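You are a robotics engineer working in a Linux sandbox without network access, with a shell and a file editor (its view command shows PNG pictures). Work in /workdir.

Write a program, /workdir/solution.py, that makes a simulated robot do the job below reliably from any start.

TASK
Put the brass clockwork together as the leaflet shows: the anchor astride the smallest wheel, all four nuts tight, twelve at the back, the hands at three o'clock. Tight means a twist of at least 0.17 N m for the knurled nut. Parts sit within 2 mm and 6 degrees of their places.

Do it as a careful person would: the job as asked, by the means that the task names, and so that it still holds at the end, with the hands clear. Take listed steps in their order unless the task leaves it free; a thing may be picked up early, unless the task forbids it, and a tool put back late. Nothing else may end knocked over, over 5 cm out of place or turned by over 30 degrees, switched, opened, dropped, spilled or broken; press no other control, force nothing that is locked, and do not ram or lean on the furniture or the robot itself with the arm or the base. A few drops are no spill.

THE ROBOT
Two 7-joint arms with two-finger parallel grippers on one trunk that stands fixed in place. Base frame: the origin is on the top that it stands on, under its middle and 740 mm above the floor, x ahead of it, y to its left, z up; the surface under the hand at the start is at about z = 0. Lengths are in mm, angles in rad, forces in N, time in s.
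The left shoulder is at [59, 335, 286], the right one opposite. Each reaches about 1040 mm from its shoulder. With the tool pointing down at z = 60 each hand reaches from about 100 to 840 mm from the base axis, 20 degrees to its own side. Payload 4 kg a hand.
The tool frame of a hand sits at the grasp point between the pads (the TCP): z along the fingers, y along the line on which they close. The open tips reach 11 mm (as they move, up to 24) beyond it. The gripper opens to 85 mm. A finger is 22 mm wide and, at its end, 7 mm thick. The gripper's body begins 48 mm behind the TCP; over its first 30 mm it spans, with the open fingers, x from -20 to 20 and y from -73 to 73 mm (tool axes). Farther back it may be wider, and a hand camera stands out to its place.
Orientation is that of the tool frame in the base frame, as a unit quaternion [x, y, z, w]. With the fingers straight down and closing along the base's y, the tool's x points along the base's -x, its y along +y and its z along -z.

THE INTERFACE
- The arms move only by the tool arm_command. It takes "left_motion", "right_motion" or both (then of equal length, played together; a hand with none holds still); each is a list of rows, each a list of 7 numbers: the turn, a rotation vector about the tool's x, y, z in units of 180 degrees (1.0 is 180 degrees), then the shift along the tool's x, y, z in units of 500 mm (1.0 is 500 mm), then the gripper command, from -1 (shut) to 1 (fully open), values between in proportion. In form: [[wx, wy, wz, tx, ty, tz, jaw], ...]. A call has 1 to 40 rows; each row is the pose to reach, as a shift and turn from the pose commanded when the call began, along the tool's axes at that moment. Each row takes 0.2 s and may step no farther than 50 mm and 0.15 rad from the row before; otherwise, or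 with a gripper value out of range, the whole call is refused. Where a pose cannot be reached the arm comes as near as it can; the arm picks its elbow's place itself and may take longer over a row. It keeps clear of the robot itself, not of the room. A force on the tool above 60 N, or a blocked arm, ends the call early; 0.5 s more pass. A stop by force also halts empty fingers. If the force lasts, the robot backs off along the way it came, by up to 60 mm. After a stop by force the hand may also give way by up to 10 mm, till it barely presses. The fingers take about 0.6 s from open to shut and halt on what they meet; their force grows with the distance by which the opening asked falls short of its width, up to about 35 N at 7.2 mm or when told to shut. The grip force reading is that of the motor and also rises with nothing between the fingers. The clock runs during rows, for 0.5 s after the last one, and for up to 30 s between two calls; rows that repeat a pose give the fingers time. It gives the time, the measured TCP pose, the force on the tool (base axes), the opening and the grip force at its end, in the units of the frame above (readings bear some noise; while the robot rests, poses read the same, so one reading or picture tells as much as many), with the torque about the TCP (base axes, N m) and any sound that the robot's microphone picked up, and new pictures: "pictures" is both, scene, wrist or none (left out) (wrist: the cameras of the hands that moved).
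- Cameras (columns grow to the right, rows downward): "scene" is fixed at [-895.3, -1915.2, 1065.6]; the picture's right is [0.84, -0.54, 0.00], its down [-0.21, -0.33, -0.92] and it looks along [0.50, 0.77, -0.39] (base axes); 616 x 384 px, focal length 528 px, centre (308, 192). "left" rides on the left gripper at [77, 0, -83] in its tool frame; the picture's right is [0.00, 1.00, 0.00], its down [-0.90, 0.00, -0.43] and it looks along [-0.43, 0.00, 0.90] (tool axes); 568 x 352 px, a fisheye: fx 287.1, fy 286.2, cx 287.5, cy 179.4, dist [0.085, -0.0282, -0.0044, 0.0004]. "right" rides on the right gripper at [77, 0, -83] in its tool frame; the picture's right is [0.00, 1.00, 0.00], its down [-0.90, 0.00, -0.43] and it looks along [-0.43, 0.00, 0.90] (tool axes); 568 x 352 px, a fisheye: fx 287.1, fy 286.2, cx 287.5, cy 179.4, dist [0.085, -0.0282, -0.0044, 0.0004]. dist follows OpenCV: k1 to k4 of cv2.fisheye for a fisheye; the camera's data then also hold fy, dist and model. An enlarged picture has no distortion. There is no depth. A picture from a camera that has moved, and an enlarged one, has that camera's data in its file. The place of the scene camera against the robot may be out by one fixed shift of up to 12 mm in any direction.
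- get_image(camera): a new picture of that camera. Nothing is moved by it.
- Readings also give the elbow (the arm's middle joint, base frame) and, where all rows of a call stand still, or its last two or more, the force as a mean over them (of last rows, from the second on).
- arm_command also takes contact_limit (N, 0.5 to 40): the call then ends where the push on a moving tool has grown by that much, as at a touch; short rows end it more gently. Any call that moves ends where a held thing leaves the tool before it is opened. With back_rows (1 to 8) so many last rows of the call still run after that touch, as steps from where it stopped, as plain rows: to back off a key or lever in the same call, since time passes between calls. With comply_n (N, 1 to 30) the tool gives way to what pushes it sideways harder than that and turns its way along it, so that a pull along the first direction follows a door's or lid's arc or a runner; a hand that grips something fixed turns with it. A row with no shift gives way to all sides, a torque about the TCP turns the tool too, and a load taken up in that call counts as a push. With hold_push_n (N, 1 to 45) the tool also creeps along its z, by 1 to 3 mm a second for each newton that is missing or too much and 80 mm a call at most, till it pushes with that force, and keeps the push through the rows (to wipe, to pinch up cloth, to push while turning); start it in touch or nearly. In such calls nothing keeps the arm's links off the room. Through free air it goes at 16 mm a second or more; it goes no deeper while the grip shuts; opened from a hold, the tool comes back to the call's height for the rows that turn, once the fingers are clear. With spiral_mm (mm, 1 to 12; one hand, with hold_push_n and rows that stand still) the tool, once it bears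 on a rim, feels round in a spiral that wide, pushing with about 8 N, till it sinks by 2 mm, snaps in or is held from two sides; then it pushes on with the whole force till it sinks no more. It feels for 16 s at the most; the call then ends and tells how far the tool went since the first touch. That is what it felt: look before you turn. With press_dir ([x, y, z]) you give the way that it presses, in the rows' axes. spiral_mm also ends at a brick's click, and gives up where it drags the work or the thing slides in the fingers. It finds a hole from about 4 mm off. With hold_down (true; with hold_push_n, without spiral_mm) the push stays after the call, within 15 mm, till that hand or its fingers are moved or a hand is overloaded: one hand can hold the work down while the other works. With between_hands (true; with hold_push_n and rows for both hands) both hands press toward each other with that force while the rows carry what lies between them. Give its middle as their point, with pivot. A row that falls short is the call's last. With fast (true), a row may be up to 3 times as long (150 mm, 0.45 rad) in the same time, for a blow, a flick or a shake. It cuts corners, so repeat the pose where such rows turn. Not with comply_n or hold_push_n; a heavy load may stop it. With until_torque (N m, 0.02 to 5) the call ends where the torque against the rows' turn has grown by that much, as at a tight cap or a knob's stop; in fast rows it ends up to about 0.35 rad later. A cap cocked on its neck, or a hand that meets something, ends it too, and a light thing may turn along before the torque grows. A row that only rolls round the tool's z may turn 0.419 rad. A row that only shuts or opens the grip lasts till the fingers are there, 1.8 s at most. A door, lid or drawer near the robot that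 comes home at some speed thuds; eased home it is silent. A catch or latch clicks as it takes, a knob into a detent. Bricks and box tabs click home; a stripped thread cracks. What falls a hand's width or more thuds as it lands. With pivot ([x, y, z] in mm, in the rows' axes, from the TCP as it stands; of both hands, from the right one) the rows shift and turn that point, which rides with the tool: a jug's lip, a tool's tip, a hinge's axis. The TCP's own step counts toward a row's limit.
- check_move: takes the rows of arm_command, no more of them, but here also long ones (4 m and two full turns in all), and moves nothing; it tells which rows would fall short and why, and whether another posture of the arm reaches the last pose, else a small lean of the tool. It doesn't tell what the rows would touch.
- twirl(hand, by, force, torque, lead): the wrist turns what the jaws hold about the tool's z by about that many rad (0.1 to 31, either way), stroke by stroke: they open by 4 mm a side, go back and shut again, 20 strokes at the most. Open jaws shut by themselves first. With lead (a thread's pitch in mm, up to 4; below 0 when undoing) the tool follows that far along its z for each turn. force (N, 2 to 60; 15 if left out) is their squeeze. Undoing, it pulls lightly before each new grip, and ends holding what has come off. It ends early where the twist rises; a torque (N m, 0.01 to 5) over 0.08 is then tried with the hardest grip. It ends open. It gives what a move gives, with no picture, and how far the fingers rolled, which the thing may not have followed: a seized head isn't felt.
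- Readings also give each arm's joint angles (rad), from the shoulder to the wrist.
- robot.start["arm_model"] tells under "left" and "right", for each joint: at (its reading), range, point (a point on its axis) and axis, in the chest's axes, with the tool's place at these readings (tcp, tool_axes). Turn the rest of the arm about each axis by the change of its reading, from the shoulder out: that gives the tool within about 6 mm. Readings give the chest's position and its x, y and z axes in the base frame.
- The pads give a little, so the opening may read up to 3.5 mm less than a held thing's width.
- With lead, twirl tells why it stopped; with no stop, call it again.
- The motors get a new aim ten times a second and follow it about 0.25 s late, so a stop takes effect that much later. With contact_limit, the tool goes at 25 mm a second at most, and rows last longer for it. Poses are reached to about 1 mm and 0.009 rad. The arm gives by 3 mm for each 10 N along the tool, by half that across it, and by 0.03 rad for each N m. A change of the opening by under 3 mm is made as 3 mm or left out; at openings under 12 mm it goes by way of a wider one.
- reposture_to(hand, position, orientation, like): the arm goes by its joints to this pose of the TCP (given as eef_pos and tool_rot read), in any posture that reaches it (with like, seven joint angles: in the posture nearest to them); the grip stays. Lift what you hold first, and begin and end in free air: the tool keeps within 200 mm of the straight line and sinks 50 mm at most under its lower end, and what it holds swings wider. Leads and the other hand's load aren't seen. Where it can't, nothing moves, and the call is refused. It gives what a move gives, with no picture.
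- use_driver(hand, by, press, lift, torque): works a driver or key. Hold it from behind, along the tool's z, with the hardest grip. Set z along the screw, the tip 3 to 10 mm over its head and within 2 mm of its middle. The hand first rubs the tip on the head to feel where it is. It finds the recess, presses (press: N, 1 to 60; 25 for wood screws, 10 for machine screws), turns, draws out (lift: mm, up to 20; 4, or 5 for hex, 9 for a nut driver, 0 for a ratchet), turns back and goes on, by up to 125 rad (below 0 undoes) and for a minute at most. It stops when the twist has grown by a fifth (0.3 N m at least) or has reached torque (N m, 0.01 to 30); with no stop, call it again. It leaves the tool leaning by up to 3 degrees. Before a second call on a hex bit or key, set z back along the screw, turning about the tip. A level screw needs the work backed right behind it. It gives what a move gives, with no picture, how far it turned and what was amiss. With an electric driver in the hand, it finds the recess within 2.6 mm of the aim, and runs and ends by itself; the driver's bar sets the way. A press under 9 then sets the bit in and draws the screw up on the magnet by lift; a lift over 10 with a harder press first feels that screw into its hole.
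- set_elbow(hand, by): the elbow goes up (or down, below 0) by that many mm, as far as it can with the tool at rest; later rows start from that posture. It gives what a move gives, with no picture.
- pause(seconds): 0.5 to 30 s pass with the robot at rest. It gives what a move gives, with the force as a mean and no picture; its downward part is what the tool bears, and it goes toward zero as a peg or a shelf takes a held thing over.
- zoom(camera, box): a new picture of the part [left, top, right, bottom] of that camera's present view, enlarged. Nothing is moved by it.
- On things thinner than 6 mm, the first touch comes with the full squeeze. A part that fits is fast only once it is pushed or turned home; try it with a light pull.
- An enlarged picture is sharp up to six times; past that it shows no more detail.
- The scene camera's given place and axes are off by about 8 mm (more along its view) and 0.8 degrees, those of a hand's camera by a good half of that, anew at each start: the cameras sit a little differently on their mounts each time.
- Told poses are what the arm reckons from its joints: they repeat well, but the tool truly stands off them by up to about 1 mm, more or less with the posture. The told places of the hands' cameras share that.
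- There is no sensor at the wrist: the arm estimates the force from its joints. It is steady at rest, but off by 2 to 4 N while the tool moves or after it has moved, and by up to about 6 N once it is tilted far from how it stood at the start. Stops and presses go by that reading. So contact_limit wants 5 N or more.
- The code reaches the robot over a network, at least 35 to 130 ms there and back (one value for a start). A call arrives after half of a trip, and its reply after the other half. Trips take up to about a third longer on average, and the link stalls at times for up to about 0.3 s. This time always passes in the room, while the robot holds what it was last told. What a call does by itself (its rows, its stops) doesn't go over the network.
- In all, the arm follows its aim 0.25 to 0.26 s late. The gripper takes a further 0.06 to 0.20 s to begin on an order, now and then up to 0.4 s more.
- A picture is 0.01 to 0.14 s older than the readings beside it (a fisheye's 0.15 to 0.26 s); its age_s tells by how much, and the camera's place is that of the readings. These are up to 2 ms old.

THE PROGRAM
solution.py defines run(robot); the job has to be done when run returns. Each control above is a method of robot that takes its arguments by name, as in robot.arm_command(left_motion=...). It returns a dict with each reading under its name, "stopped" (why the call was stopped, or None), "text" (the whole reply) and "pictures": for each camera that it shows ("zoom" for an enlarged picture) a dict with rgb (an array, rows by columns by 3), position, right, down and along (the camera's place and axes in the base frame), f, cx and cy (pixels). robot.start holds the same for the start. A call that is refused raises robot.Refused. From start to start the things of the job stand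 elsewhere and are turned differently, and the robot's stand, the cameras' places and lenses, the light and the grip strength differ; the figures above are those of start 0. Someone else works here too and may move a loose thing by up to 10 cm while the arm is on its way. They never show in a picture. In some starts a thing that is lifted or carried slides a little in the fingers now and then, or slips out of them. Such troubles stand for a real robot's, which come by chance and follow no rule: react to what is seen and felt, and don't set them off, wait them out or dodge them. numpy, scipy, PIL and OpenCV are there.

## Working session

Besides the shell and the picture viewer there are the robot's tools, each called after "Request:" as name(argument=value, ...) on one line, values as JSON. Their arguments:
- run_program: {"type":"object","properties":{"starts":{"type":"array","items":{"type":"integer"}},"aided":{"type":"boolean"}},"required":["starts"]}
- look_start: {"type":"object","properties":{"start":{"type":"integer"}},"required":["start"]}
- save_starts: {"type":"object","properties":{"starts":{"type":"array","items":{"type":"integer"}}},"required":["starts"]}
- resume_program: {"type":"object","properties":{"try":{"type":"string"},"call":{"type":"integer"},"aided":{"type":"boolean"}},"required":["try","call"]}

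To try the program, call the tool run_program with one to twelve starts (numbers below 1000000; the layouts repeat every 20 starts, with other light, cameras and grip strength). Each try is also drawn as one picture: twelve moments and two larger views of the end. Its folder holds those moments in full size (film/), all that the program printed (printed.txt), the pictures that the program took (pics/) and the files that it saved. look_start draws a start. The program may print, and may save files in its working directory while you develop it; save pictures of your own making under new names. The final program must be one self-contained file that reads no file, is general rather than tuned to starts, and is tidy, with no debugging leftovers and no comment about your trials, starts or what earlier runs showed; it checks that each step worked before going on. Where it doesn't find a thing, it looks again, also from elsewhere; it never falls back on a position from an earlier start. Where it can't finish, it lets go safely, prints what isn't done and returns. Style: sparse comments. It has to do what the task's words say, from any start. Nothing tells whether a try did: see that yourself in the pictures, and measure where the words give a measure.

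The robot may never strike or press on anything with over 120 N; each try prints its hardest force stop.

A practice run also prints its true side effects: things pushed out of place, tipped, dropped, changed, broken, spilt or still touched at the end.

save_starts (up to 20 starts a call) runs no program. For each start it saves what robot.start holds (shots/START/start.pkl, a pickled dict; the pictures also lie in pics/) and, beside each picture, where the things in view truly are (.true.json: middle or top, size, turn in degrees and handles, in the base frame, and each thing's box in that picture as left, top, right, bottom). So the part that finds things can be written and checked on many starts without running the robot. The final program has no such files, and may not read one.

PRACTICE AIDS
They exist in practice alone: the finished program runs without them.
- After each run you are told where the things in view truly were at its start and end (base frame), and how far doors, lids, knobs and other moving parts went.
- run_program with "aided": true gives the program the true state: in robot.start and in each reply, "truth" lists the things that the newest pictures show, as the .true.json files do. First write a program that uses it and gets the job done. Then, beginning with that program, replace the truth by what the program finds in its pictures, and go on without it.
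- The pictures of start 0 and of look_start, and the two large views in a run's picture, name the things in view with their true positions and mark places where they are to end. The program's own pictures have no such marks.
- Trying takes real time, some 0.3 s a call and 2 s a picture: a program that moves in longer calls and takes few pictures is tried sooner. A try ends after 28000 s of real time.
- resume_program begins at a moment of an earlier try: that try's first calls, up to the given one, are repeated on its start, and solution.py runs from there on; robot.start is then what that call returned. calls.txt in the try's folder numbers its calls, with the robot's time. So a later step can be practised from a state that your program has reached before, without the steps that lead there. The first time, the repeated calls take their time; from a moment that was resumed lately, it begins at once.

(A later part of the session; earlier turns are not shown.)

```bash
cd /workdir && ls && wc -l src/*.py && cat src/e_search.py
```

```text
build.sh
cks
dev.py
devtail.py
ed.py
fin.sh
final_038.py
geo.py
lg
lib0.py
lib1.py
mk.py
mk_all
mock.py
mont.py
pics
pk.py
q1.py
q10.py
q11.py
q12.py
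q13.py
q14.py
q15.py
q16.py
q17.py
q18.py
q2.py
q20.py
q21.py
q22.py
q23.py
q24.py
q25.py
q26.py
q27.py
q28.py
q29.py
q3.py
q30.py
q31.py
q32.py
q33.py
q34.py
q35.py
q36.py
q37.py
q38.py
q39.py
q4.py
q40.py
q41.py
q42.py
q43.py
q44.py
q45.py
q46.py
q47.py
q48.py
q5.py
q6.py
q7.py
q8.py
q9.py
rect.py
rp.py
runs
sb
seat_cases.pkl
shots
solution.py
src
src_037
src_038
src_ctx4
start0
t1.py
t2.py
t3.py
t4.py
t5.py
t6.py
t7.py
t8.py
t9.py
tt.py
u1.py
u2.py
unused.py
v
w1.py
w10.py
w2.py
w3.py
w4.py
w5.py
w6.py
w7.py
w8.py
w9.py
x_cfg.py
x_elbow.py
x_exp.py
x_main.py
x_probe.py
x_survey.py
x_turn.py
x_wide.py
y1.py
z1.py
z10.py
z11.py
z12.py
z13.py
z2.py
z3.py
z4.py
z5.py
z6.py
z7.py
z8.py
z9.py
    96 src/a_base.py
   159 src/b_shapes.py
   153 src/c_parts.py
   220 src/d_vision.py
   202 src/e_search.py
   289 src/f_arm.py
   314 src/g_bench.py
   295 src/h_plan.py
   542 src/i_job.py
  2270 total


# ---------------------------------------------------------------- finding things

@functools.lru_cache(None)
def stances(kind):
    """The ways in which a thing may rest, upright first, each as poses of all yaws with its middle over the origin."""
    def rested(turn, lean=0, roll=0):
        T = yawed(turn) @ pose(turn=(0, lean, 0)) @ yawed(roll)
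        return shifted(T, -carry(T, kind.shape.middle) * (1, 1, 0) - lowest([(kind.shape, T)]) * UP)

    count = max(1, round(kind.period / np.clip(8 / kind.shape.radius, 0.08, 0.26)))
    return [[rested(kind.period * k / count) for k in range(count)],
            *([rested(PI * k / 10, *lean) for k in range(20)] for lean in kind.leans)]


class Search:
    """What the known things leave unexplained in a view, and templates matched to that."""

    def __init__(self, view, scene, ground, on_table):
        self.view, self.scene, self.ground, self.on_table = view, list(scene), ground, on_table
        self.uv = np.dstack(np.meshgrid(*(np.arange(0, n, 2.0) for n in view.size)))
        self.rays = view.rays(self.uv).reshape(-1, 3)
        self.paints = view.paints[::2, ::2]
        self.depth = np.full(len(self.rays), np.inf)
        self.paint = np.full(len(self.rays), TABLE)
        self.explain(self.scene + view.hiding)

    def explain(self, bodies):
        depth, paint, _ = cast(bodies, self.view.eye, self.rays)
        nearer = depth < self.depth
        self.depth[nearer], self.paint[nearer] = depth[nearer], paint[nearer]
        shape = self.paints.shape[:2]
        paint, reach = self.paint.reshape(shape), np.ones((5, 5), np.uint8)
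        known = np.dstack([cv2.dilate((paint == k).astype(np.uint8), reach) for k in range(SHINY + 1)])
        self.loose = np.maximum(0, self.paints - (self.paints * known).max(2, keepdims=True)) * (1 - known[..., SHINY:])
        self.loose[..., TABLE] = self.loose[..., SHINY] = 0
        level = np.where(np.isfinite(self.depth), self.view.eye[2] + self.depth * self.rays[:, 2], -1)
        self.level = level.reshape(shape).astype(np.float32)

    def seeds(self, kind):
        """Places where enough unexplained paint of the kind's colour lies together."""
        height = kind.shape.middle[2]
        scale = 2 * (self.view.eye[2] - height) / max(0.5, -self.view.camera[2, 2]) / self.view.f
        size = 0.5 * kind.shape.radius / scale
        mass = cv2.GaussianBlur(self.loose[..., kind.paint] * (self.rays[:, 2] < -0.35).reshape(self.uv.shape[:2]),
                                (0, 0), size, borderType=cv2.BORDER_CONSTANT)
        peaks = (mass == ndimage.maximum_filter(mass, 2 * int(size) + 1)) & (mass > 0.04)
        spots = []
        for uv in self.uv[peaks][np.argsort(-mass[peaks])]:
            for level in (TOP, DECK, 0):
                spot = self.view.onto(uv, level + height)
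                if self.ground(spot) >= level:
                    break
            if self.on_table(spot) > -0.5 * kind.shape.radius:
                spots.append(spot)
        return spots[:10]

    def match(self, kind, poses, seed, slack=0.6):
        """The best of the poses shifted near the seed, and its quality up to 1."""
        view, radius = self.view, kind.shape.radius
        step = radius / 15
        n = int(15 / max(0.5, unit(view.eye - seed)[2])) + 3
        m = n + int(15 * slack)
        cells = np.dstack([*np.mgrid[-m:m + 1, -m:m + 1], np.zeros((2 * m + 1,) * 2)]) * step + seed
        uv = view.project(cells)
        blur = max(0.3, 0.2 * step * view.f / norm(view.eye - seed))
        used = {WHITE if paint == SHINY else paint for paint in kind.shape.paint}
        patch = {k: view.sample(cv2.GaussianBlur(self.loose[..., k], (0, 0), blur), uv / 2) for k in used}
        seen = (view.shows(uv) & (view.sample(self.level, uv / 2) < seed[2] + 3 + 5 * (kind in WHEELS)))
        seen = seen.astype(np.float32)
        rays = unit(cells[m - n:m + n + 1, m - n:m + n + 1].reshape(-1, 3) - view.eye)

        def total(image, mask):
            return cv2.matchTemplate(image, mask.astype(np.float32), cv2.TM_CCORR)

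        best, floor = (-1.0, None), self.ground(seed)
        for T in poses:
            T = shifted(T, (*seed[:2], floor))
            paint = cast([(kind.shape, T)], view.eye, rays)[1].reshape(2 * n + 1, -1)
            on = (paint != TABLE) & (paint != SHINY)
            ring = ndimage.binary_dilation(paint != TABLE, iterations=2) & (paint == TABLE)
            shown = total(seen, on)
            quality = sum(total(patch[k] * seen, paint == k) for k in used) / (shown + 1e-3)
            quality -= 0.8 * total(patch[kind.paint] * seen, ring) / (total(seen, ring) + 1e-3)
            quality *= ramp(shown / max(1, on.sum()), *((0.1, 0.3) if radius > 85 else (0.5, 0.85)))
            i = np.unravel_index(quality.argmax(), quality.shape)
            if quality[i] > best[0]:
                best = quality[i], shifted(T, (np.r_[i, m - n] - (m - n)) * step)
        return best

    def best(self, kind, seed, poses):
        """A fitted thing of this kind near the seed and in this stance, if there is one."""
        quality, T = self.match(kind, poses, seed)
        if quality < 0.25:
            return None
        middle, leaning = carry(T, kind.shape.middle), tilt_of(T) > 0.1
        if leaning:
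            poses = [yawed(turn) @ shifted(T, -np.r_[middle[:2], self.ground(seed)]) for turn in np.arange(-3, 4) * 0.08]
        quality, T = self.match(kind, poses, np.r_[middle[:2], seed[2]], 0.2)
        if quality < 0.3:
            return None
        size = kind.shape.radius / 15 * self.view.f / norm(self.view.eye - seed)
        lean = 0.15 if leaning else 0.03 if kind in (PLATE, *WHEELS) else 0.003
        settings = ([8, 8, 3 if lean > 0.01 else 0.5, lean, lean, 0.2], self.scene,
                    np.geomspace(max(3, 1.5 * size), 2, 5), 4)
        found = fit([self.view], kind.shape, T, *settings)
        if found.share < 0.72 and not kind.reversible and kind.under:
            T = grounded(kind, found.T @ kind.flip, self.view.eye, self.ground(seed))
            over = fit([self.view], kind.shape, T, *settings)
            found = over if over.share > found.share + 0.1 else found
        thing = Thing(kind, found.T, (quality + found.share) / 2)
        if kind not in PARTS:
            return thing if self.on_table(thing.middle) > 0 and (kind is not TRAY or thing.score > 0.62) else None
        if not self.view.shows(self.view.project(carry(thing.T, kind.shape.skin))).all():
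            thing.score *= 0.88
        return thing

    def find(self, wanted):
        """Things of the wanted kinds (listed once for each that is missing), the surest first."""
        wanted, found = list(wanted), []
        for count, needed in ((1, SURE), (None, 0.5)):
            offers = [self.best(kind, seed, poses) for kind in dict.fromkeys(wanted)
                      for seed in self.seeds(kind) for poses in stances(kind)[:count]]
            for thing in sorted(filter(None, offers), key=lambda thing: -thing.score):
                if thing.score < needed:
                    break
                if thing.kind in wanted and all(norm(thing.middle - other.middle) > 20 for other in found):
                    found.append(thing)
                    wanted.remove(thing.kind)
                    self.scene.append(thing.body)
                    self.explain([thing.body])
        return found


def stray_edges(view, scene, slack):
    """For each of eight directions, how clearly an edge that the scene does not explain runs within slack pixels."""
    dx, dy = (cv2.Sobel(view.lab[..., 0], cv2.CV_32F, *order) / 8 for order in ((1, 0), (0, 1)))
    strength, angle = ramp(np.hypot(dx, dy), 1, 3.5), np.arctan2(dy, dx)
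    known = np.zeros((8, *angle.shape), np.float32)
    for n, (shape, T) in enumerate(scene):
        local, normal = view.edge_points(shape, T, scene[:n] + scene[n + 1:], 1.5)[:2]
        u, v = np.rint(view.project(carry(T, local))).astype(int).T
        for k in (-1, 0, 1):
            known[(np.rint(heading(normal) * 8 / PI).astype(int) + k) % 8, v, u] = 1
    near = cv2.getStructuringElement(cv2.MORPH_ELLIPSE, (2 * slack + 1,) * 2)
    edges = [strength * ramp(np.abs(wrap(angle - k * PI / 8, PI)), 0.4, 0.2) * (1 - cv2.dilate(known[k], near)) for k in range(8)]
    return np.array([cv2.GaussianBlur(cv2.dilate(cv2.blur(edge, (3, 3)), near), (0, 0), slack / 2) for edge in edges])


def find_tumbled(view, kind, block, scene):
    """Fits, the best first, of a round part that lies anyhow on the block, where its paint need not stand out."""
    trunk = Shape(kind.shape.prisms[kind.shape.round])
    edges = stray_edges(view, scene, round(1.7 * view.f / norm(view.eye - block.middle)))
    edges -= 0.5 * edges.mean(0)
    spots = carry(block.T, np.dstack([*np.mgrid[-99:100:3, -99:100:3], np.zeros((67, 67))]).reshape(-1, 3)) - block.T[:3, 3]
    offers = []
    for lean, level in itertools.product(np.arange(0, PI / (1 + kind.reversible) + 0.1, 0.26), (DECK, DECK + 22)):
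        for turn in np.linspace(0, 2 * PI, 1 + int(22 * np.sin(lean) + 0.5), endpoint=False):
            T = yawed(turn) @ pose(turn=(0, lean, 0))
            T = shifted(T, (block.middle - carry(T, trunk.middle)) * (1, 1, 0) + (level - lowest([(trunk, T)])) * UP)
            local, normal, trust = view.edge_points(trunk, T, [], 12)[:3]
            u, v = np.clip(view.project(carry(T, local)[:, None] + spots), 0, view.size - 1).astype(int).T
            scores = edges[np.rint(heading(normal) * 8 / PI).astype(int) % 8, v, u] @ trust / (trust.sum() + 3)
            offers.append((scores.max(), shifted(T, spots[scores.argmax()])))
    spread = (5, 5, 10, 0.15, 0.15, 0.15)
    fits = [fit([view], trunk, T, spread, scene, (10, 7, 5, 3, 2)) for _, T in sorted(offers, key=lambda offer: -offer[0])[:16]]
    rolls = np.arange(0, kind.period + 0.01, 0.35)
    fits = [fit([view], kind.shape, found.T @ yawed(roll), spread, scene, (7, 5, 3, 2))
            for found in sorted(fits, key=lambda found: -found.share)[:3] for roll in rolls]
    return sorted(fits, key=lambda found: -found.share)


def find_leaflet(views, on_table):
    """The leaflet's pose, from the longest straight border of white on green well inside the table."""
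    points, inward = [], []
    for view in views:
        green, white = (cv2.GaussianBlur(view.paints[..., k], (0, 0), 1.5) for k in (TABLE, WHITE))
        v, u = np.nonzero((green > 0.4) & (white > 0.25) & view.downward)
        uv, slope = np.c_[u, v].astype(float), np.dstack(np.gradient(green)[::-1])[v, u]
        points.append(view.onto(uv, 0))
        inward.append(view.onto(uv - unit(slope), 0) - points[-1])
    points, inward = np.vstack(points), np.vstack(inward)
    inside = np.array([on_table(p) > 70 for p in points], bool)
    points, inward, best = points[inside], inward[inside], (32, None)
    for angle in np.arange(0, 2 * PI, 0.015):
        local = carry(yawed(-angle), points[inward @ flat(angle) > 0])
        if len(local) < 50:
            continue
        cells = np.histogram2d(local[:, 0], local[:, 1], 240, [(-1200, 1200)] * 2)[0] > 0
        cells = cells[1:] | cells[:-1]
        lengths = ndimage.uniform_filter1d(cells.astype(float), 42, axis=1) * 42
        i, j = np.unravel_index(lengths.argmax(), lengths.shape)
        if lengths[i, j] > best[0]:
            near = (np.abs(local[:, :2] - (10 * i - 1190, 10 * j - 1200)) < (10, 230)).all(1)
            best = lengths[i, j], carry(yawed(angle), local[near]), angle
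    if best[1] is None:
        return None
    *along, x, y = cv2.fitLine(best[1][:, :2].astype(np.float32), cv2.DIST_HUBER, 0, 0.1, 0.001).ravel()
    foot = yawed(best[2] + wrap(heading(np.array(along)) - PI / 2 - best[2], PI), (x, y, 0))
    ends = np.percentile(carry(inv(foot), best[1])[:, 1], (0.5, 99.5))
    return foot @ pose((0, ends.mean(), 0))
```

```bash
cd /workdir && cat src/i_job.py
```

```text
# ---------------------------------------------------------------- the job

THREAD, PITCH, TIGHT = 6.4, 1.0, 0.3
TIME_LIMIT = 7000


def on_rim(kind, T):
    """Whether a nut stands on its rim; its faces then mirror the table and few of its edges show."""
    return kind is NUT and abs(T[2, 2]) < 0.2


class Job(Planner):
    def __init__(self, robot):
        super().__init__(robot)
        self.steps = leaflet_steps()

    # Looking at parts

    def look_at(self, arm, thing):
        return arm.look(thing.middle, max(45, 1.15 * thing.kind.shape.radius + 8))

    def refine(self, arm, thing, views, T, spread, reach):
        """A fit of the part from the pose T, searching its edges within reach mm."""
        pixels = reach * views[-1].f / norm(views[-1].eye - thing.middle)
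        found = fit(views, thing.kind.shape, T, spread, self.backdrop(arm, thing),
                    np.r_[np.geomspace(max(3, pixels), 2.5, 5 if pixels > 6 else 3), 2.5])
        if not thing.kind.period:
            found.T = nudged(T, np.r_[gap(T, found.T)[:3], swing(T[:3, 2], found.T[:3, 2])])
        return found

    def fit_resting(self, arm, thing, views, T, reach):
        """Fits a part in the views, level if it may be, and then sideways in the last one alone."""
        found = self.refine(arm, thing, views, T, (4, 4, 4, 0.08, 0.08, 0.1), reach)
        if abs(found.T[2, 2]) > 0.988:
            level = self.refine(arm, thing, views, levelled(found.T), (4, 4, 2, 1e-4, 1e-4, 0.1), 1)
            found = level if thing.kind is NUT or level.share > found.share - 0.05 else found
        elif on_rim(thing.kind, found.T):
            T = grounded(NUT, found.T, views[-1].eye, self.ground(thing.middle))
            found = self.refine(arm, thing, views, T, (4, 4, 0.5, 0.08, 0.08, 0.1), 1)
        return self.refine(arm, thing, views[-1:], found.T, (0.5, 0.5, 0.05, 1e-4, 1e-4, 0.005), 1) if views[1:] else found

    def examine(self, arm, thing, views, reach=3.0, either_way=True):
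        """Refines the pose of a resting part; tells whether it is there."""
        kind = thing.kind
        found = self.fit_resting(arm, thing, views, thing.T, reach)
        if found.share < 0.7 and either_way and kind.under and not kind.reversible:
            T = grounded(kind, found.T @ kind.flip, views[-1].eye, self.ground(thing.middle))
            over = self.fit_resting(arm, thing, views, T, reach)
            print(f'flip test {found.share:.2f} {over.share:.2f}')  # dev
            found = over if over.share > found.share + (0.03 if on_rim(kind, T) else 0.1) else found
        presence = views[-1].presence(kind.shape, found.T, self.backdrop(arm, thing))
        print(f'{kind.name}: share {found.share:.2f} presence {presence or -1:.2f} tilt {tilt_of(found.T):.3f} moved', gap(thing.T, found.T) * (1, 1, 1, 1e3, 1e3, 1e3))  # dev
        if found.share < (0.3 if on_rim(kind, found.T) else 0.45) or (presence is not None and presence < 0.25):
            return False
        thing.T, thing.score = found.T, max(thing.score, found.share + 0.1)
        if kind is DIAL:
            self.find_twelve(thing, views)
        return True

    def find_twelve(self, dial, views):
        """Turns the dial's frame so that its y points to the red mark."""
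        patch = np.dstack([*np.mgrid[-3:4, 49:58], np.full((7, 9), 3)]).reshape(-1, 3)
        red = np.zeros(4)
        for view, k in itertools.product(views, range(4)):
            uv = view.project(carry(dial.T @ yawed(SQUARE[k]), patch))
            red[k] += (view.sample(view.paints[..., RED], uv[None]) * view.shows(uv)).mean()
        if red.max() > max(0.12, 3 * np.sort(red)[2]):
            dial.T, dial.oriented = dial.T @ yawed(SQUARE[red.argmax()]), True

    def locate(self, kind):
        """A loose part of this kind, looked for until it is found."""
        for again, scale in enumerate((0.8, 0.62, 1)):
            loose = [thing for thing in self.all_of(kind) if not thing.seated]
            if any(thing.score >= SURE for thing in loose) or (loose and (again or self.shake < 1.5)):
                return min(loose, key=lambda thing: norm(thing.middle - self.one(BLOCK).middle) + 1000 * (thing.score < SURE)
                           + 300 * self.shake * self.random.random())
            self.survey([kind], scale)
        raise Setback(f'the {kind.name} is nowhere in sight')

    def lose(self, thing, why):
        if thing in self.things:
            self.things.remove(thing)
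        self.search_near(thing.middle * (1, 1, 0), [thing.kind])
        raise Setback(f'the {thing.kind.name} {why}')

    def take_stock(self, arm, thing):
        """Looks at a part with all that lies round it, then at the part alone; gives that view."""
        self.discover(arm, arm.look(thing.middle, 130))
        if thing in self.things:
            view = self.look_at(arm, thing)
            if self.examine(arm, thing, [view], 5):
                return view
        self.lose(thing, 'is not where it was')

    def gauge(self, arm):
        """Measures how the part sits in the fingers, also after it has slid or swung there; tells whether it could."""
        thing = arm.load
        views = [self.look_at(arm, thing)]
        best = self.refine(arm, thing, views, thing.T, (1, 1, 0.3, 5e-4, 5e-4, 0.03), 1.5)
        plain, about = best.share, pose((0, 0, fingertip(arm.opening) - 6))
        for pitch, slide in itertools.product((0, 0.1, -0.1, 0.25, -0.25, 0.45, -0.45, 0.7, -0.7, 1, -1), (0, 3, 7)):
            T = arm.tool @ about @ pose((0, 0, slide), (0, pitch, 0)) @ inv(about) @ arm.load_in_tool
            found = self.refine(arm, thing, views, T, (2, 2, 2, 0.05, 0.05, 0.05), 3)
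            if found.share > max(best.share + 0.2 * abs(pitch), plain + 0.05):
                best = found
            if best.share > (0.62 if abs(pitch) < 0.3 else 0.5):
                break
        print(f'{thing.kind.name} in hand: share {plain:.2f} {best.share:.2f} moved', gap(arm.load_in_tool, inv(arm.tool) @ best.T) * (1, 1, 1, 1e3, 1e3, 1e3))  # dev
        if best.share > 0.35:
            thing.T, arm.load_in_tool = best.T, inv(arm.tool) @ best.T
        return best.share > 0.35

    def sight_work(self, arm, view):
        """Measures the block from close by."""
        block = self.one(BLOCK)
        found = self.fit_work(arm, view, block.T, 5)
        print(f'block: share {found.share:.2f} moved', gap(block.T, found.T) * (1, 1, 1, 1e3, 1e3, 1e3))  # dev
        if found.share < 0.45:
            self.track_block()
            raise Setback('the block was not where it had been')
        self.shift_work(found.T @ inv(block.T))

    def sight_seat(self, arm, step):
        """Measures the host and then the guide itself; gives the shift of the guide on the host."""
        host = self.one(step.host)
        top = carry(host.T, step.seat + step.clear * UP)
        self.sight_work(arm, arm.look(top, 150 if step.kind is PLATE else 60))
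        if step.kind is PLATE:
            return np.eye(4)
        play, reaches = (1.2, (20, 12, 8, 5, 3, 2)) if step.kind is NUT else (0.4, (5, 3, 2))
        found = fit([arm.look(top - 10 * UP, 25)], step.guide, host.T, (play, play, 0.2, 1e-4, 1e-4, 0.002),
                    self.backdrop(arm), reaches)
        print(f'guide: share {found.share:.2f} moved', gap(host.T, found.T) * (1, 1, 1, 1e3, 1e3, 1e3))  # dev
        return found.T @ inv(host.T) if found.share > 0.4 else np.eye(4)

    # Taking and putting down

    def stand_off(self, arm, T, offsets):
        """Goes to the first free one of these offsets from T, given along the tool's axes."""
        for offset in offsets:
            P = T @ pose(offset)
            if arm.reaches(P) and self.room(arm, P) > 4 and lowest(arm.hand(P)) > 15:
                return self.travel(arm, P)
        raise Setback('there is no room to look')

    def approach(self, thing, step):
        """Brings a hand before a part, measuring it from two places; gives the plan that holds in the end."""
        far = [(x, y, -z) for z in (90, 140, 60) for x, y in ((-55, 35), (-55, -35), (0, 55), (0, -55), (40, 0), (0, 0))]
        near = [(0, 0, -z) for z in (32, 45, 60, 80)]
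        plan, views = self.plan(thing, step), []
        for _ in range(6):
            arm, grip, last = plan
            T = thing.T @ grip.at
            arm.set_fingers(grip.width + SLACK)
            self.stand_off(arm, T, near if views else far)
            if not views:
                views = [self.take_stock(arm, thing)]
            else:
                views = [views[0], self.look_at(arm, thing)]
                if not self.examine(arm, thing, views):
                    self.lose(thing, 'is not where it was')
            good = norm(gap(T, thing.T @ grip.at)[3:]) < 0.2 and np.isfinite(self.taking(arm, thing, grip, 0))
            if good and last:
                good = thing.oriented and np.isfinite(self.best_goal(arm, thing, grip.held, grip.width, self.seats(step))[0])
            if good and views[1:]:
                return plan
            if not good:
                plan = self.plan(thing, step)
                views = views if plan[0] is arm else []
        raise Setback(f'the {thing.kind.name} gives no steady grip')

    def close_on(self, arm, thing, grip, back):
        """Comes from this far back along the fingers and shuts them; tells whether they hold the thing."""
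        T = thing.T @ grip.at
        grazing = tilt_of(thing.T) > 0.1 and lowest([(gripper(grip.width), T)]) < min(lowest([thing.body]), DECK) + 2.5
        T = shifted(T, 4 * grazing * UP)
        before = T @ pose((0, 0, -back))
        arm.move(before)
        if not arm.send(straight(before, T, 4) + [T] * 2, contact_limit=8) or norm(gap(arm.tool, T)[:3]) < 2.5:
            arm.settle(T, 0.9)
            if grazing:
                T = shifted(T, self.lower(arm, T, -np.arange(1, 10, 0.8), 5) * UP)
            arm.set_fingers(0)
            print('gripped', arm.opening, arm.reading('finger_force'), arm.reading('wrist_force'), gap(arm.tool, T))  # dev
            if grip.width - 6 < arm.opening < grip.width + 2.5:
                miss = (gap(arm.tool, T)[:3] @ T[:3, :3]) * (1, 0, 1)
                on_corners = thing.kind.faces == 6 and arm.opening > grip.width - 0.6
                arm.load, arm.load_width = thing, grip.width
                arm.load_in_tool = pose(miss) @ inv(grip.at if on_corners else grip.held)
                return True
            arm.set_fingers(grip.width + SLACK)
        print('missed', gap(arm.tool, T))  # dev
        arm.mishaps.append(T)
        arm.move(before)
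        return False

    def fetch(self, step):
        """Ends with a part for this step held upright and gives the arm."""
        for _ in range(5):
            thing = self.locate(step.kind)
            if thing.score < SURE or self.shake > 0.5:
                self.take_stock(self.visit(thing.middle, 240), thing)
            arm, grip, last = self.approach(thing, step)
            print(f'grip: {arm.side} last {last} lean {tilt_of(grip.held @ pose(turn=FLIP)):.2f} tool {tilt_of(thing.T @ grip.at @ pose(turn=FLIP)):.2f}')  # dev
            if not self.close_on(arm, thing, grip, max(20, thing.kind.hold[2] - thing.kind.hold[1] + 5)):
                self.withdraw(arm)
                self.lose(thing, 'is not where the fingers went')
            self.withdraw(arm, 30)
            if last:
                return arm
            if self.best_relay(arm, thing, inv(arm.load_in_tool), grip.width, step, self.free_places(thing, step))[1]:
                return self.hand_over(arm, step)
            self.set_aside(arm, step)
        raise Setback(f'the {step.kind.name} does not come to hand')

    def sight_load(self, taker, giver):
        """Measures the part in one hand with the camera of the other; tells whether it could."""
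        thing = giver.load
        views, hops = [self.look_at(taker, thing)], [(0, 0, 0), *3 * flat(SQUARE)]
        found = max((self.refine(taker, thing, views, thing.T @ yawed(spin, hop), (2, 2, 2, 0.03, 0.03, 0.03), 3)
                     for spin, hop in itertools.product((0, 0.26, -0.26, 0.52, -0.52), hops)), key=lambda found: found.share)
        print(f'{thing.kind.name} in the other hand: share {found.share:.2f} moved', gap(np.eye(4), inv(thing.T) @ found.T))  # dev
        if found.share > 0.6:
            thing.T, giver.load_in_tool = found.T, inv(giver.tool) @ found.T
        return found.share > 0.6

    def hand_over(self, giver, step):
        """Passes the held part to the other hand in the air and gives that arm."""
        thing, taker = giver.load, self.other(giver)
        for _ in range(4):
            held = inv(giver.load_in_tool)
            meeting = self.best_meeting(giver, thing, held, giver.load_width, step)[1]
            if not meeting:
                break
            T, grip = meeting
            self.travel(giver, T @ held)
            if self.gauge(giver) and norm(gap(held, inv(giver.load_in_tool))[3:]) > 0.2:
                continue
            taker.set_fingers(grip.width + SLACK)
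            self.travel(taker, thing.T @ grip.at @ pose((0, 0, -45)), False)
            if not self.sight_load(taker, giver):
                break
            if norm(gap(T, thing.T)[3:]) < 0.25 and self.close_on(taker, thing, grip, 25):
                giver.load = None
                giver.set_fingers(giver.load_width + SLACK)
                giver.move(giver.tool @ pose((0, 0, -45)))
                return taker
        raise Setback(f'the {thing.kind.name} cannot be handed over')

    def lower(self, arm, goal, marks, force=6):
        """Goes down onto a goal by the heights above it; gives the height at which it touched or ended."""
        arm.send([shifted(goal, z * UP) for z in marks], contact_limit=force)
        print('lowered', gap(goal, arm.tool), arm.reading('wrist_force'))  # dev
        return arm.tool[2, 3] - goal[2, 3]

    def feel(self, arm, goal):
        """Feels round for the hole from where the part bears; gives the height that is left."""
        arm.send([arm.tool] * 3, hold_push_n=8, spiral_mm=3, press_dir=(-arm.tool[2, :3]).tolist())
        print('felt', gap(goal, arm.tool), arm.reading('wrist_force'), [l for l in arm.readings['text'].split('\n') if not l.startswith(('left', 'right', 'chest', 'time', 'head'))])  # dev
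        return arm.tool[2, 3] - goal[2, 3]

    def let_go(self, arm, thing):
        arm.load = None
        arm.set_fingers(arm.load_width + 9)
        back = arm.tool @ pose((0, 0, -15 if arm.tool[2, 2] < -0.9 else -35))
        arm.follow([arm.tool, back, shifted(back, (thing.kind.hold[2] - thing.kind.hold[1] + 7) * UP)])

    def set_aside(self, arm, step):
        """Puts the held part on a free spot, upright if the grip allows."""
        thing = arm.load
        for _ in range(3):
            held = inv(arm.load_in_tool)
            goal = self.best_rest(arm, thing, held, arm.load_width, *self.free_places(thing, step))[1]
            if goal is None:
                break
            self.travel(arm, shifted(goal @ held, 55 * UP))
            margin = 8 if self.gauge(arm) else 25
            if norm(gap(held, inv(arm.load_in_tool))[3:]) > 0.15:
                continue
            T = goal @ inv(arm.load_in_tool)
            T = shifted(T, max(0, 1 - lowest(arm.hand(T)[:1])) * UP)
            arm.move(shifted(T, margin * UP))
            self.lower(arm, T, np.r_[np.arange(margin - 1, 4, -2), np.arange(4, -4, -0.8)])
            self.let_go(arm, thing)
            if tilt_of(goal) > 0.1 or margin > 8:
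                self.things.remove(thing)
                self.search_near(thing.middle * (1, 1, 0), [thing.kind])
            return
        raise Setback(f'there is no spot for the {thing.kind.name}')

    # The steps

    def insert(self, arm, step):
        """Brings the held part down onto its seat, or a nut onto its thread."""
        thing, seats = arm.load, self.seats(step)
        back = 0 if thing.kind is PLATE else thing.kind.radius + 12
        rise = max(step.clear, STUD_TOP + 4 - seats[0, 2, 3]) + 10
        for _ in range(2):
            held = inv(arm.load_in_tool)
            turning = np.array([0.15 * norm(gap(arm.tool, seat @ held)[3:]) for seat in seats])
            seat = self.best_goal(arm, thing, held, arm.load_width, seats, turning)[1] if held[2, 2] < -0.9 else None
            if seat is None:
                break
            self.stand_off(arm, seat @ held, [(-back, 0, -rise), (0, back, -rise), (0, -back, -rise),
                                              (-back, 0, -rise - 20), (0, 0, -rise - 30)])
            if not self.gauge(arm):
                raise Setback(f'the {thing.kind.name} does not sit in the fingers as it should')
            if norm(gap(held, inv(arm.load_in_tool))[3:]) < 0.08:
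                on_host = inv(self.one(step.host).T) @ seat
                seat = self.sight_seat(arm, step) @ self.one(step.host).T @ on_host
                return self.slide_home(arm, step, seat, rise)
        self.set_aside(arm, step)
        raise Setback(f'the {thing.kind.name} needs another grip')

    def slide_home(self, arm, step, seat, rise):
        T = seat @ inv(arm.load_in_tool)
        arm.follow([arm.tool, shifted(T, rise * UP), shifted(T, (step.clear + 3) * UP)])
        arm.settle(shifted(T, (step.clear + 3) * UP), 0.5)
        marks = np.r_[np.arange(step.clear + 2, step.entry + 2, -4), np.arange(step.entry + 2, step.entry - 4, -1),
                      np.arange(step.entry - 4, 3, -4), np.arange(3, -4, -0.8)]
        home = THREAD + 2.7 if step.kind is NUT else 3.5
        with contextlib.suppress(Slip):
            height = self.lower(arm, T, marks)
            if height > max(home, step.entry - 5):
                height = self.feel(arm, T)
            if home < height < step.entry - 3:
                T = pose(np.r_[arm.tool[:2, 3], T[2, 3]], T[:3, :3])
                height = self.lower(arm, T, marks[marks < height], 12)
            if height > home + 0.7:
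                raise Setback(f'the {step.kind.name} does not go home')

    def sits_right(self, arm, thing, step):
        """Looks at a part on its seat, from a second place if need be; tells whether it sits as it should."""
        proud = max(0, THREAD - step.screwed * PITCH / 2 / PI) * (step.kind is NUT)
        left_at, middle = levelled(thing.T), thing.middle
        for again in (False, True):
            arm = self.visit(middle, 190) if again else arm
            if again and step.kind is not PLATE:
                self.sight_work(arm, arm.look(middle, 110))
            seat = shifted(min(self.seats(step), key=lambda seat: norm(gap(seat, left_at)[3:])), proud * UP)
            thing.T = pose(seat[:3, 3], left_at[:3, :3])
            there = self.examine(arm, thing, [self.look_at(arm, thing)], either_way=False)
            miss = gap(seat, thing.T)
            print('confirm', miss)  # dev
            if (there and norm(miss[:2]) < 3 and abs(miss[2]) < 4 and tilt_of(thing.T) < 0.1
                    and (len(step.turns) > 4 or abs(miss[5]) < 0.075)):
                thing.T = pose(np.r_[thing.T[:2, 3], seat[2, 3]], levelled(thing.T)[:3, :3])
                return True
        if not there:
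            self.lose(thing, 'is not on its seat')
        return False

    def assemble(self, step):
        arm = next((arm for arm in self.arms if arm.load), None) or self.fetch(step)
        thing = arm.load
        self.insert(arm, step)
        self.let_go(arm, thing)
        if not self.sits_right(arm, thing, step):
            raise Setback(f'the {thing.kind.name} sits amiss')
        if thing.kind is PLATE:
            thing.T = squared(thing.T, self.one(BLOCK).T)
        thing.seated, step.part = True, thing

    def review(self, step):
        """Makes sure that a part still sits right, and seats it anew if not."""
        if step.part:
            thing, arm = step.part, self.visit(step.part.middle, 190)
            thing.seated, step.part = False, None
            if self.sits_right(arm, thing, step):
                thing.seated, step.part = True, thing
                return
        self.assemble(step)

    def tighten(self, step):
        """Runs a nut that sits on its thread down and twists it tight."""
        nut, grip = step.part, grips(NUT, True)[0]
        arm, stroke = self.plan_twirl(carry(nut.T, grip.held[:3, 3]), grip.width + 9)
        arm.set_fingers(grip.width + 9)
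        self.stand_off(arm, stroke[0], [(0, 0, -z) for z in (38, 50, 65)])
        self.make_way(arm, stroke)
        if not self.examine(arm, nut, [self.look_at(arm, nut)], either_way=False):
            self.track_block()
            raise Setback('the nut is not where it was')
        seat = self.seats(step)[0]
        full = 2 * PI * THREAD / PITCH
        for _ in range(8):
            left = max(0, full - step.screwed)
            nut.T = pose(np.r_[nut.T[:2, 3], seat[2, 3] + left * PITCH / 2 / PI], seat[:3, :3])
            T = pose(carry(nut.T, grip.held[:3, 3]) + 2 * UP, stroke[0][:3, :3])
            arm.wind(T)
            reply = arm.call('twirl', hand=arm.side, by=float(min(15.6, left + 6)), force=15, lead=PITCH,
                             torque=float(np.interp(step.screwed, (full, full + 12), (TIGHT, 0.7 * TIGHT))))
            print('twirl', reply['fingers rolled'], reply['stopped'], gap(T, arm.tool), arm.reading('joint angles'), [l for l in arm.readings['text'].split('\n') if not l.startswith(('left', 'right', 'chest', 'time', 'head'))])  # dev
            arm.width = arm.opening
            rolled = reply['fingers rolled']
            step.screwed += rolled
            if 'torque asked for' in (reply['stopped'] or '') and step.screwed > (0.85 if rolled > 1.5 else 0.6) * full:
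                nut.T = pose(np.r_[nut.T[:2, 3], seat[2, 3]], seat[:3, :3])
                return self.withdraw(arm, 30)
        raise Setback('the nut does not get tight')

    def sight_block(self, arm):
        """Measures the bare block; tells whether it stands level."""
        block = self.one(BLOCK)
        found = self.fit_block(arm, arm.look(block.middle, 135))
        print(f'block: share {found.share:.2f} moved', gap(block.T, found.T) * (1, 1, 1, 1e3, 1e3, 1e3))  # dev
        if found.share < 0.55:
            self.track_block()
            raise Setback('the block was not where it had been')
        block.T = yawed(heading(found.T[:3, 0]), np.r_[found.T[:2, 3], np.clip(found.T[2, 3], -3, 3)])
        return tilt_of(found.T) < 0.02

    def face_leaflet(self):
        """Turns the bare block until its twelve o'clock side is at the back, where the leaflet stands."""
        block = self.one(BLOCK)

        def turn():
            return wrap(heading(self.wall[0][1][:3, 0]) - heading(block.T[:3, 1])) if self.wall else 0

        for tries in range(4):
            if abs(turn()) < 0.25 and self.spinning_room(block.T) > 0 and not (tries or self.shake):
                return
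            arm = self.visit(block.middle, 320)
            level = self.sight_block(arm)
            self.discover(arm, arm.look(block.middle, 230))
            if abs(turn()) < 0.25 and level and (self.spinning_room(block.T) > 0 or tries == 3):
                return
            self.turn_block(block, *self.plan_turn(block, turn()))
        raise Setback('the block does not come round')

    def turn_block(self, block, arm, grip, way, lift):
        print(f'turn: {arm.side} pins {grip.family} lift {lift}', gap(way[0], way[3])[:2], gap(way[0], way[-1]))  # dev
        arm.set_fingers(grip.width + SLACK)
        self.stand_off(arm, way[0] @ grip.at, [(0, 0, -z) for z in (75, 95)])
        self.make_way(arm, list(way @ grip.at))
        self.sight_block(arm)
        if norm(gap(way[0], block.T) * GRAIN) > 12 or not self.close_on(arm, block, grip, 45):
            raise Setback('the block is not where it was')
        line = pose(gap(way[0] @ grip.at, arm.tool)[:3] + lift * UP) @ way @ grip.at
        try:
            arm.move(line[0])
            arm.follow([arm.tool, *line[1:]])
        finally:
            arm.load = None
            if not arm.empty:
                self.lower(arm, arm.tool, -np.arange(1, lift + 25, 1.5), 11)
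            block.T = yawed(heading(block.T[:3, 0]), np.r_[block.T[:2, 3], way[0, 2, 3]])
            arm.set_fingers(grip.width + SLACK)
            self.withdraw(arm, 60)

    # Keeping on

    def prepare(self):
        if self.one(BLOCK):
            self.track_block()
        else:
            self.get_bearings()
        for arm in self.arms:
            if not arm.calibrated:
                self.calibrate(arm)
        self.survey(KINDS)
        self.home = self.one(BLOCK).middle

    def recover(self, step, attempt):
        """Gets back to a state from which the step can be begun again."""
        for arm in self.arms:
            thing = arm.load
            if not thing:
                arm.unwind()
            if thing and arm.empty:
                arm.load = None
                self.things.remove(thing)
                self.withdraw(arm)
                self.search_near(thing.middle * (1, 1, 0), [thing.kind])
            else:
                self.withdraw(arm)
                if thing and attempt % 3 == 0:
                    self.set_aside(arm, step)

    def persist(self, action, *step, attempts=15):
        """Tries an action until it works, with more variety from try to try."""
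        for attempt in range(attempts):
            if self.readings['time'] > TIME_LIMIT:
                raise Setback('time is up')
            self.shake = min(attempt, 5) / 2
            try:
                if attempt:
                    self.recover(next(iter(step), None), attempt)
                return action(*step)
            except (Setback, ValueError, cv2.error) as setback:
                print(f'Setback: {setback}')
        raise Setback('too many setbacks')

    def get_ready(self):
        self.persist(self.prepare, attempts=8)
        with contextlib.suppress(Setback):
            self.persist(self.face_leaflet, attempts=6)

    def fasten(self, step):
        if not step.screwed:
            self.review(step)
        self.tighten(step)

    def do(self, step):
        """Does a step; the anchor is looked at once more before the plate covers it."""
        if step.kind is PLATE:
            self.persist(self.review, next(earlier for earlier in self.steps if earlier.kind is ANCHOR))
        self.persist(self.fasten if step.kind is NUT else self.assemble, step)
        step.done = True

    def stand_down(self):
        """Puts down what is still held and takes both hands clear of the work."""
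        step = next((step for step in self.steps if not step.done), None)
        for arm in self.arms:
            with contextlib.suppress(Setback):
                self.withdraw(arm)
                if arm.load:
                    self.set_aside(arm, step)
            with contextlib.suppress(Setback):
                if arm.load and not arm.empty:
                    self.lower(arm, arm.tool, -np.arange(2, lowest(arm.hand()) + 4, 2))
                    self.let_go(arm, arm.load)
            arm.load = None
            with contextlib.suppress(Setback):
                self.withdraw(arm, 60)
                if lowest(arm.hand()) < 200:
                    self.travel(arm, next(self.perches(arm), arm.tool))


def run(robot):
    job = Job(robot)
    try:
        job.get_ready()
        for step in job.steps:
            job.do(step)
    except Setback as setback:
        print(f'Giving up: {setback}')
    job.stand_down()
    undone = [step.kind.name for step in job.steps if not step.done]
    print('Not done: ' + ', '.join(undone) if undone else 'The clockwork is together.')
```

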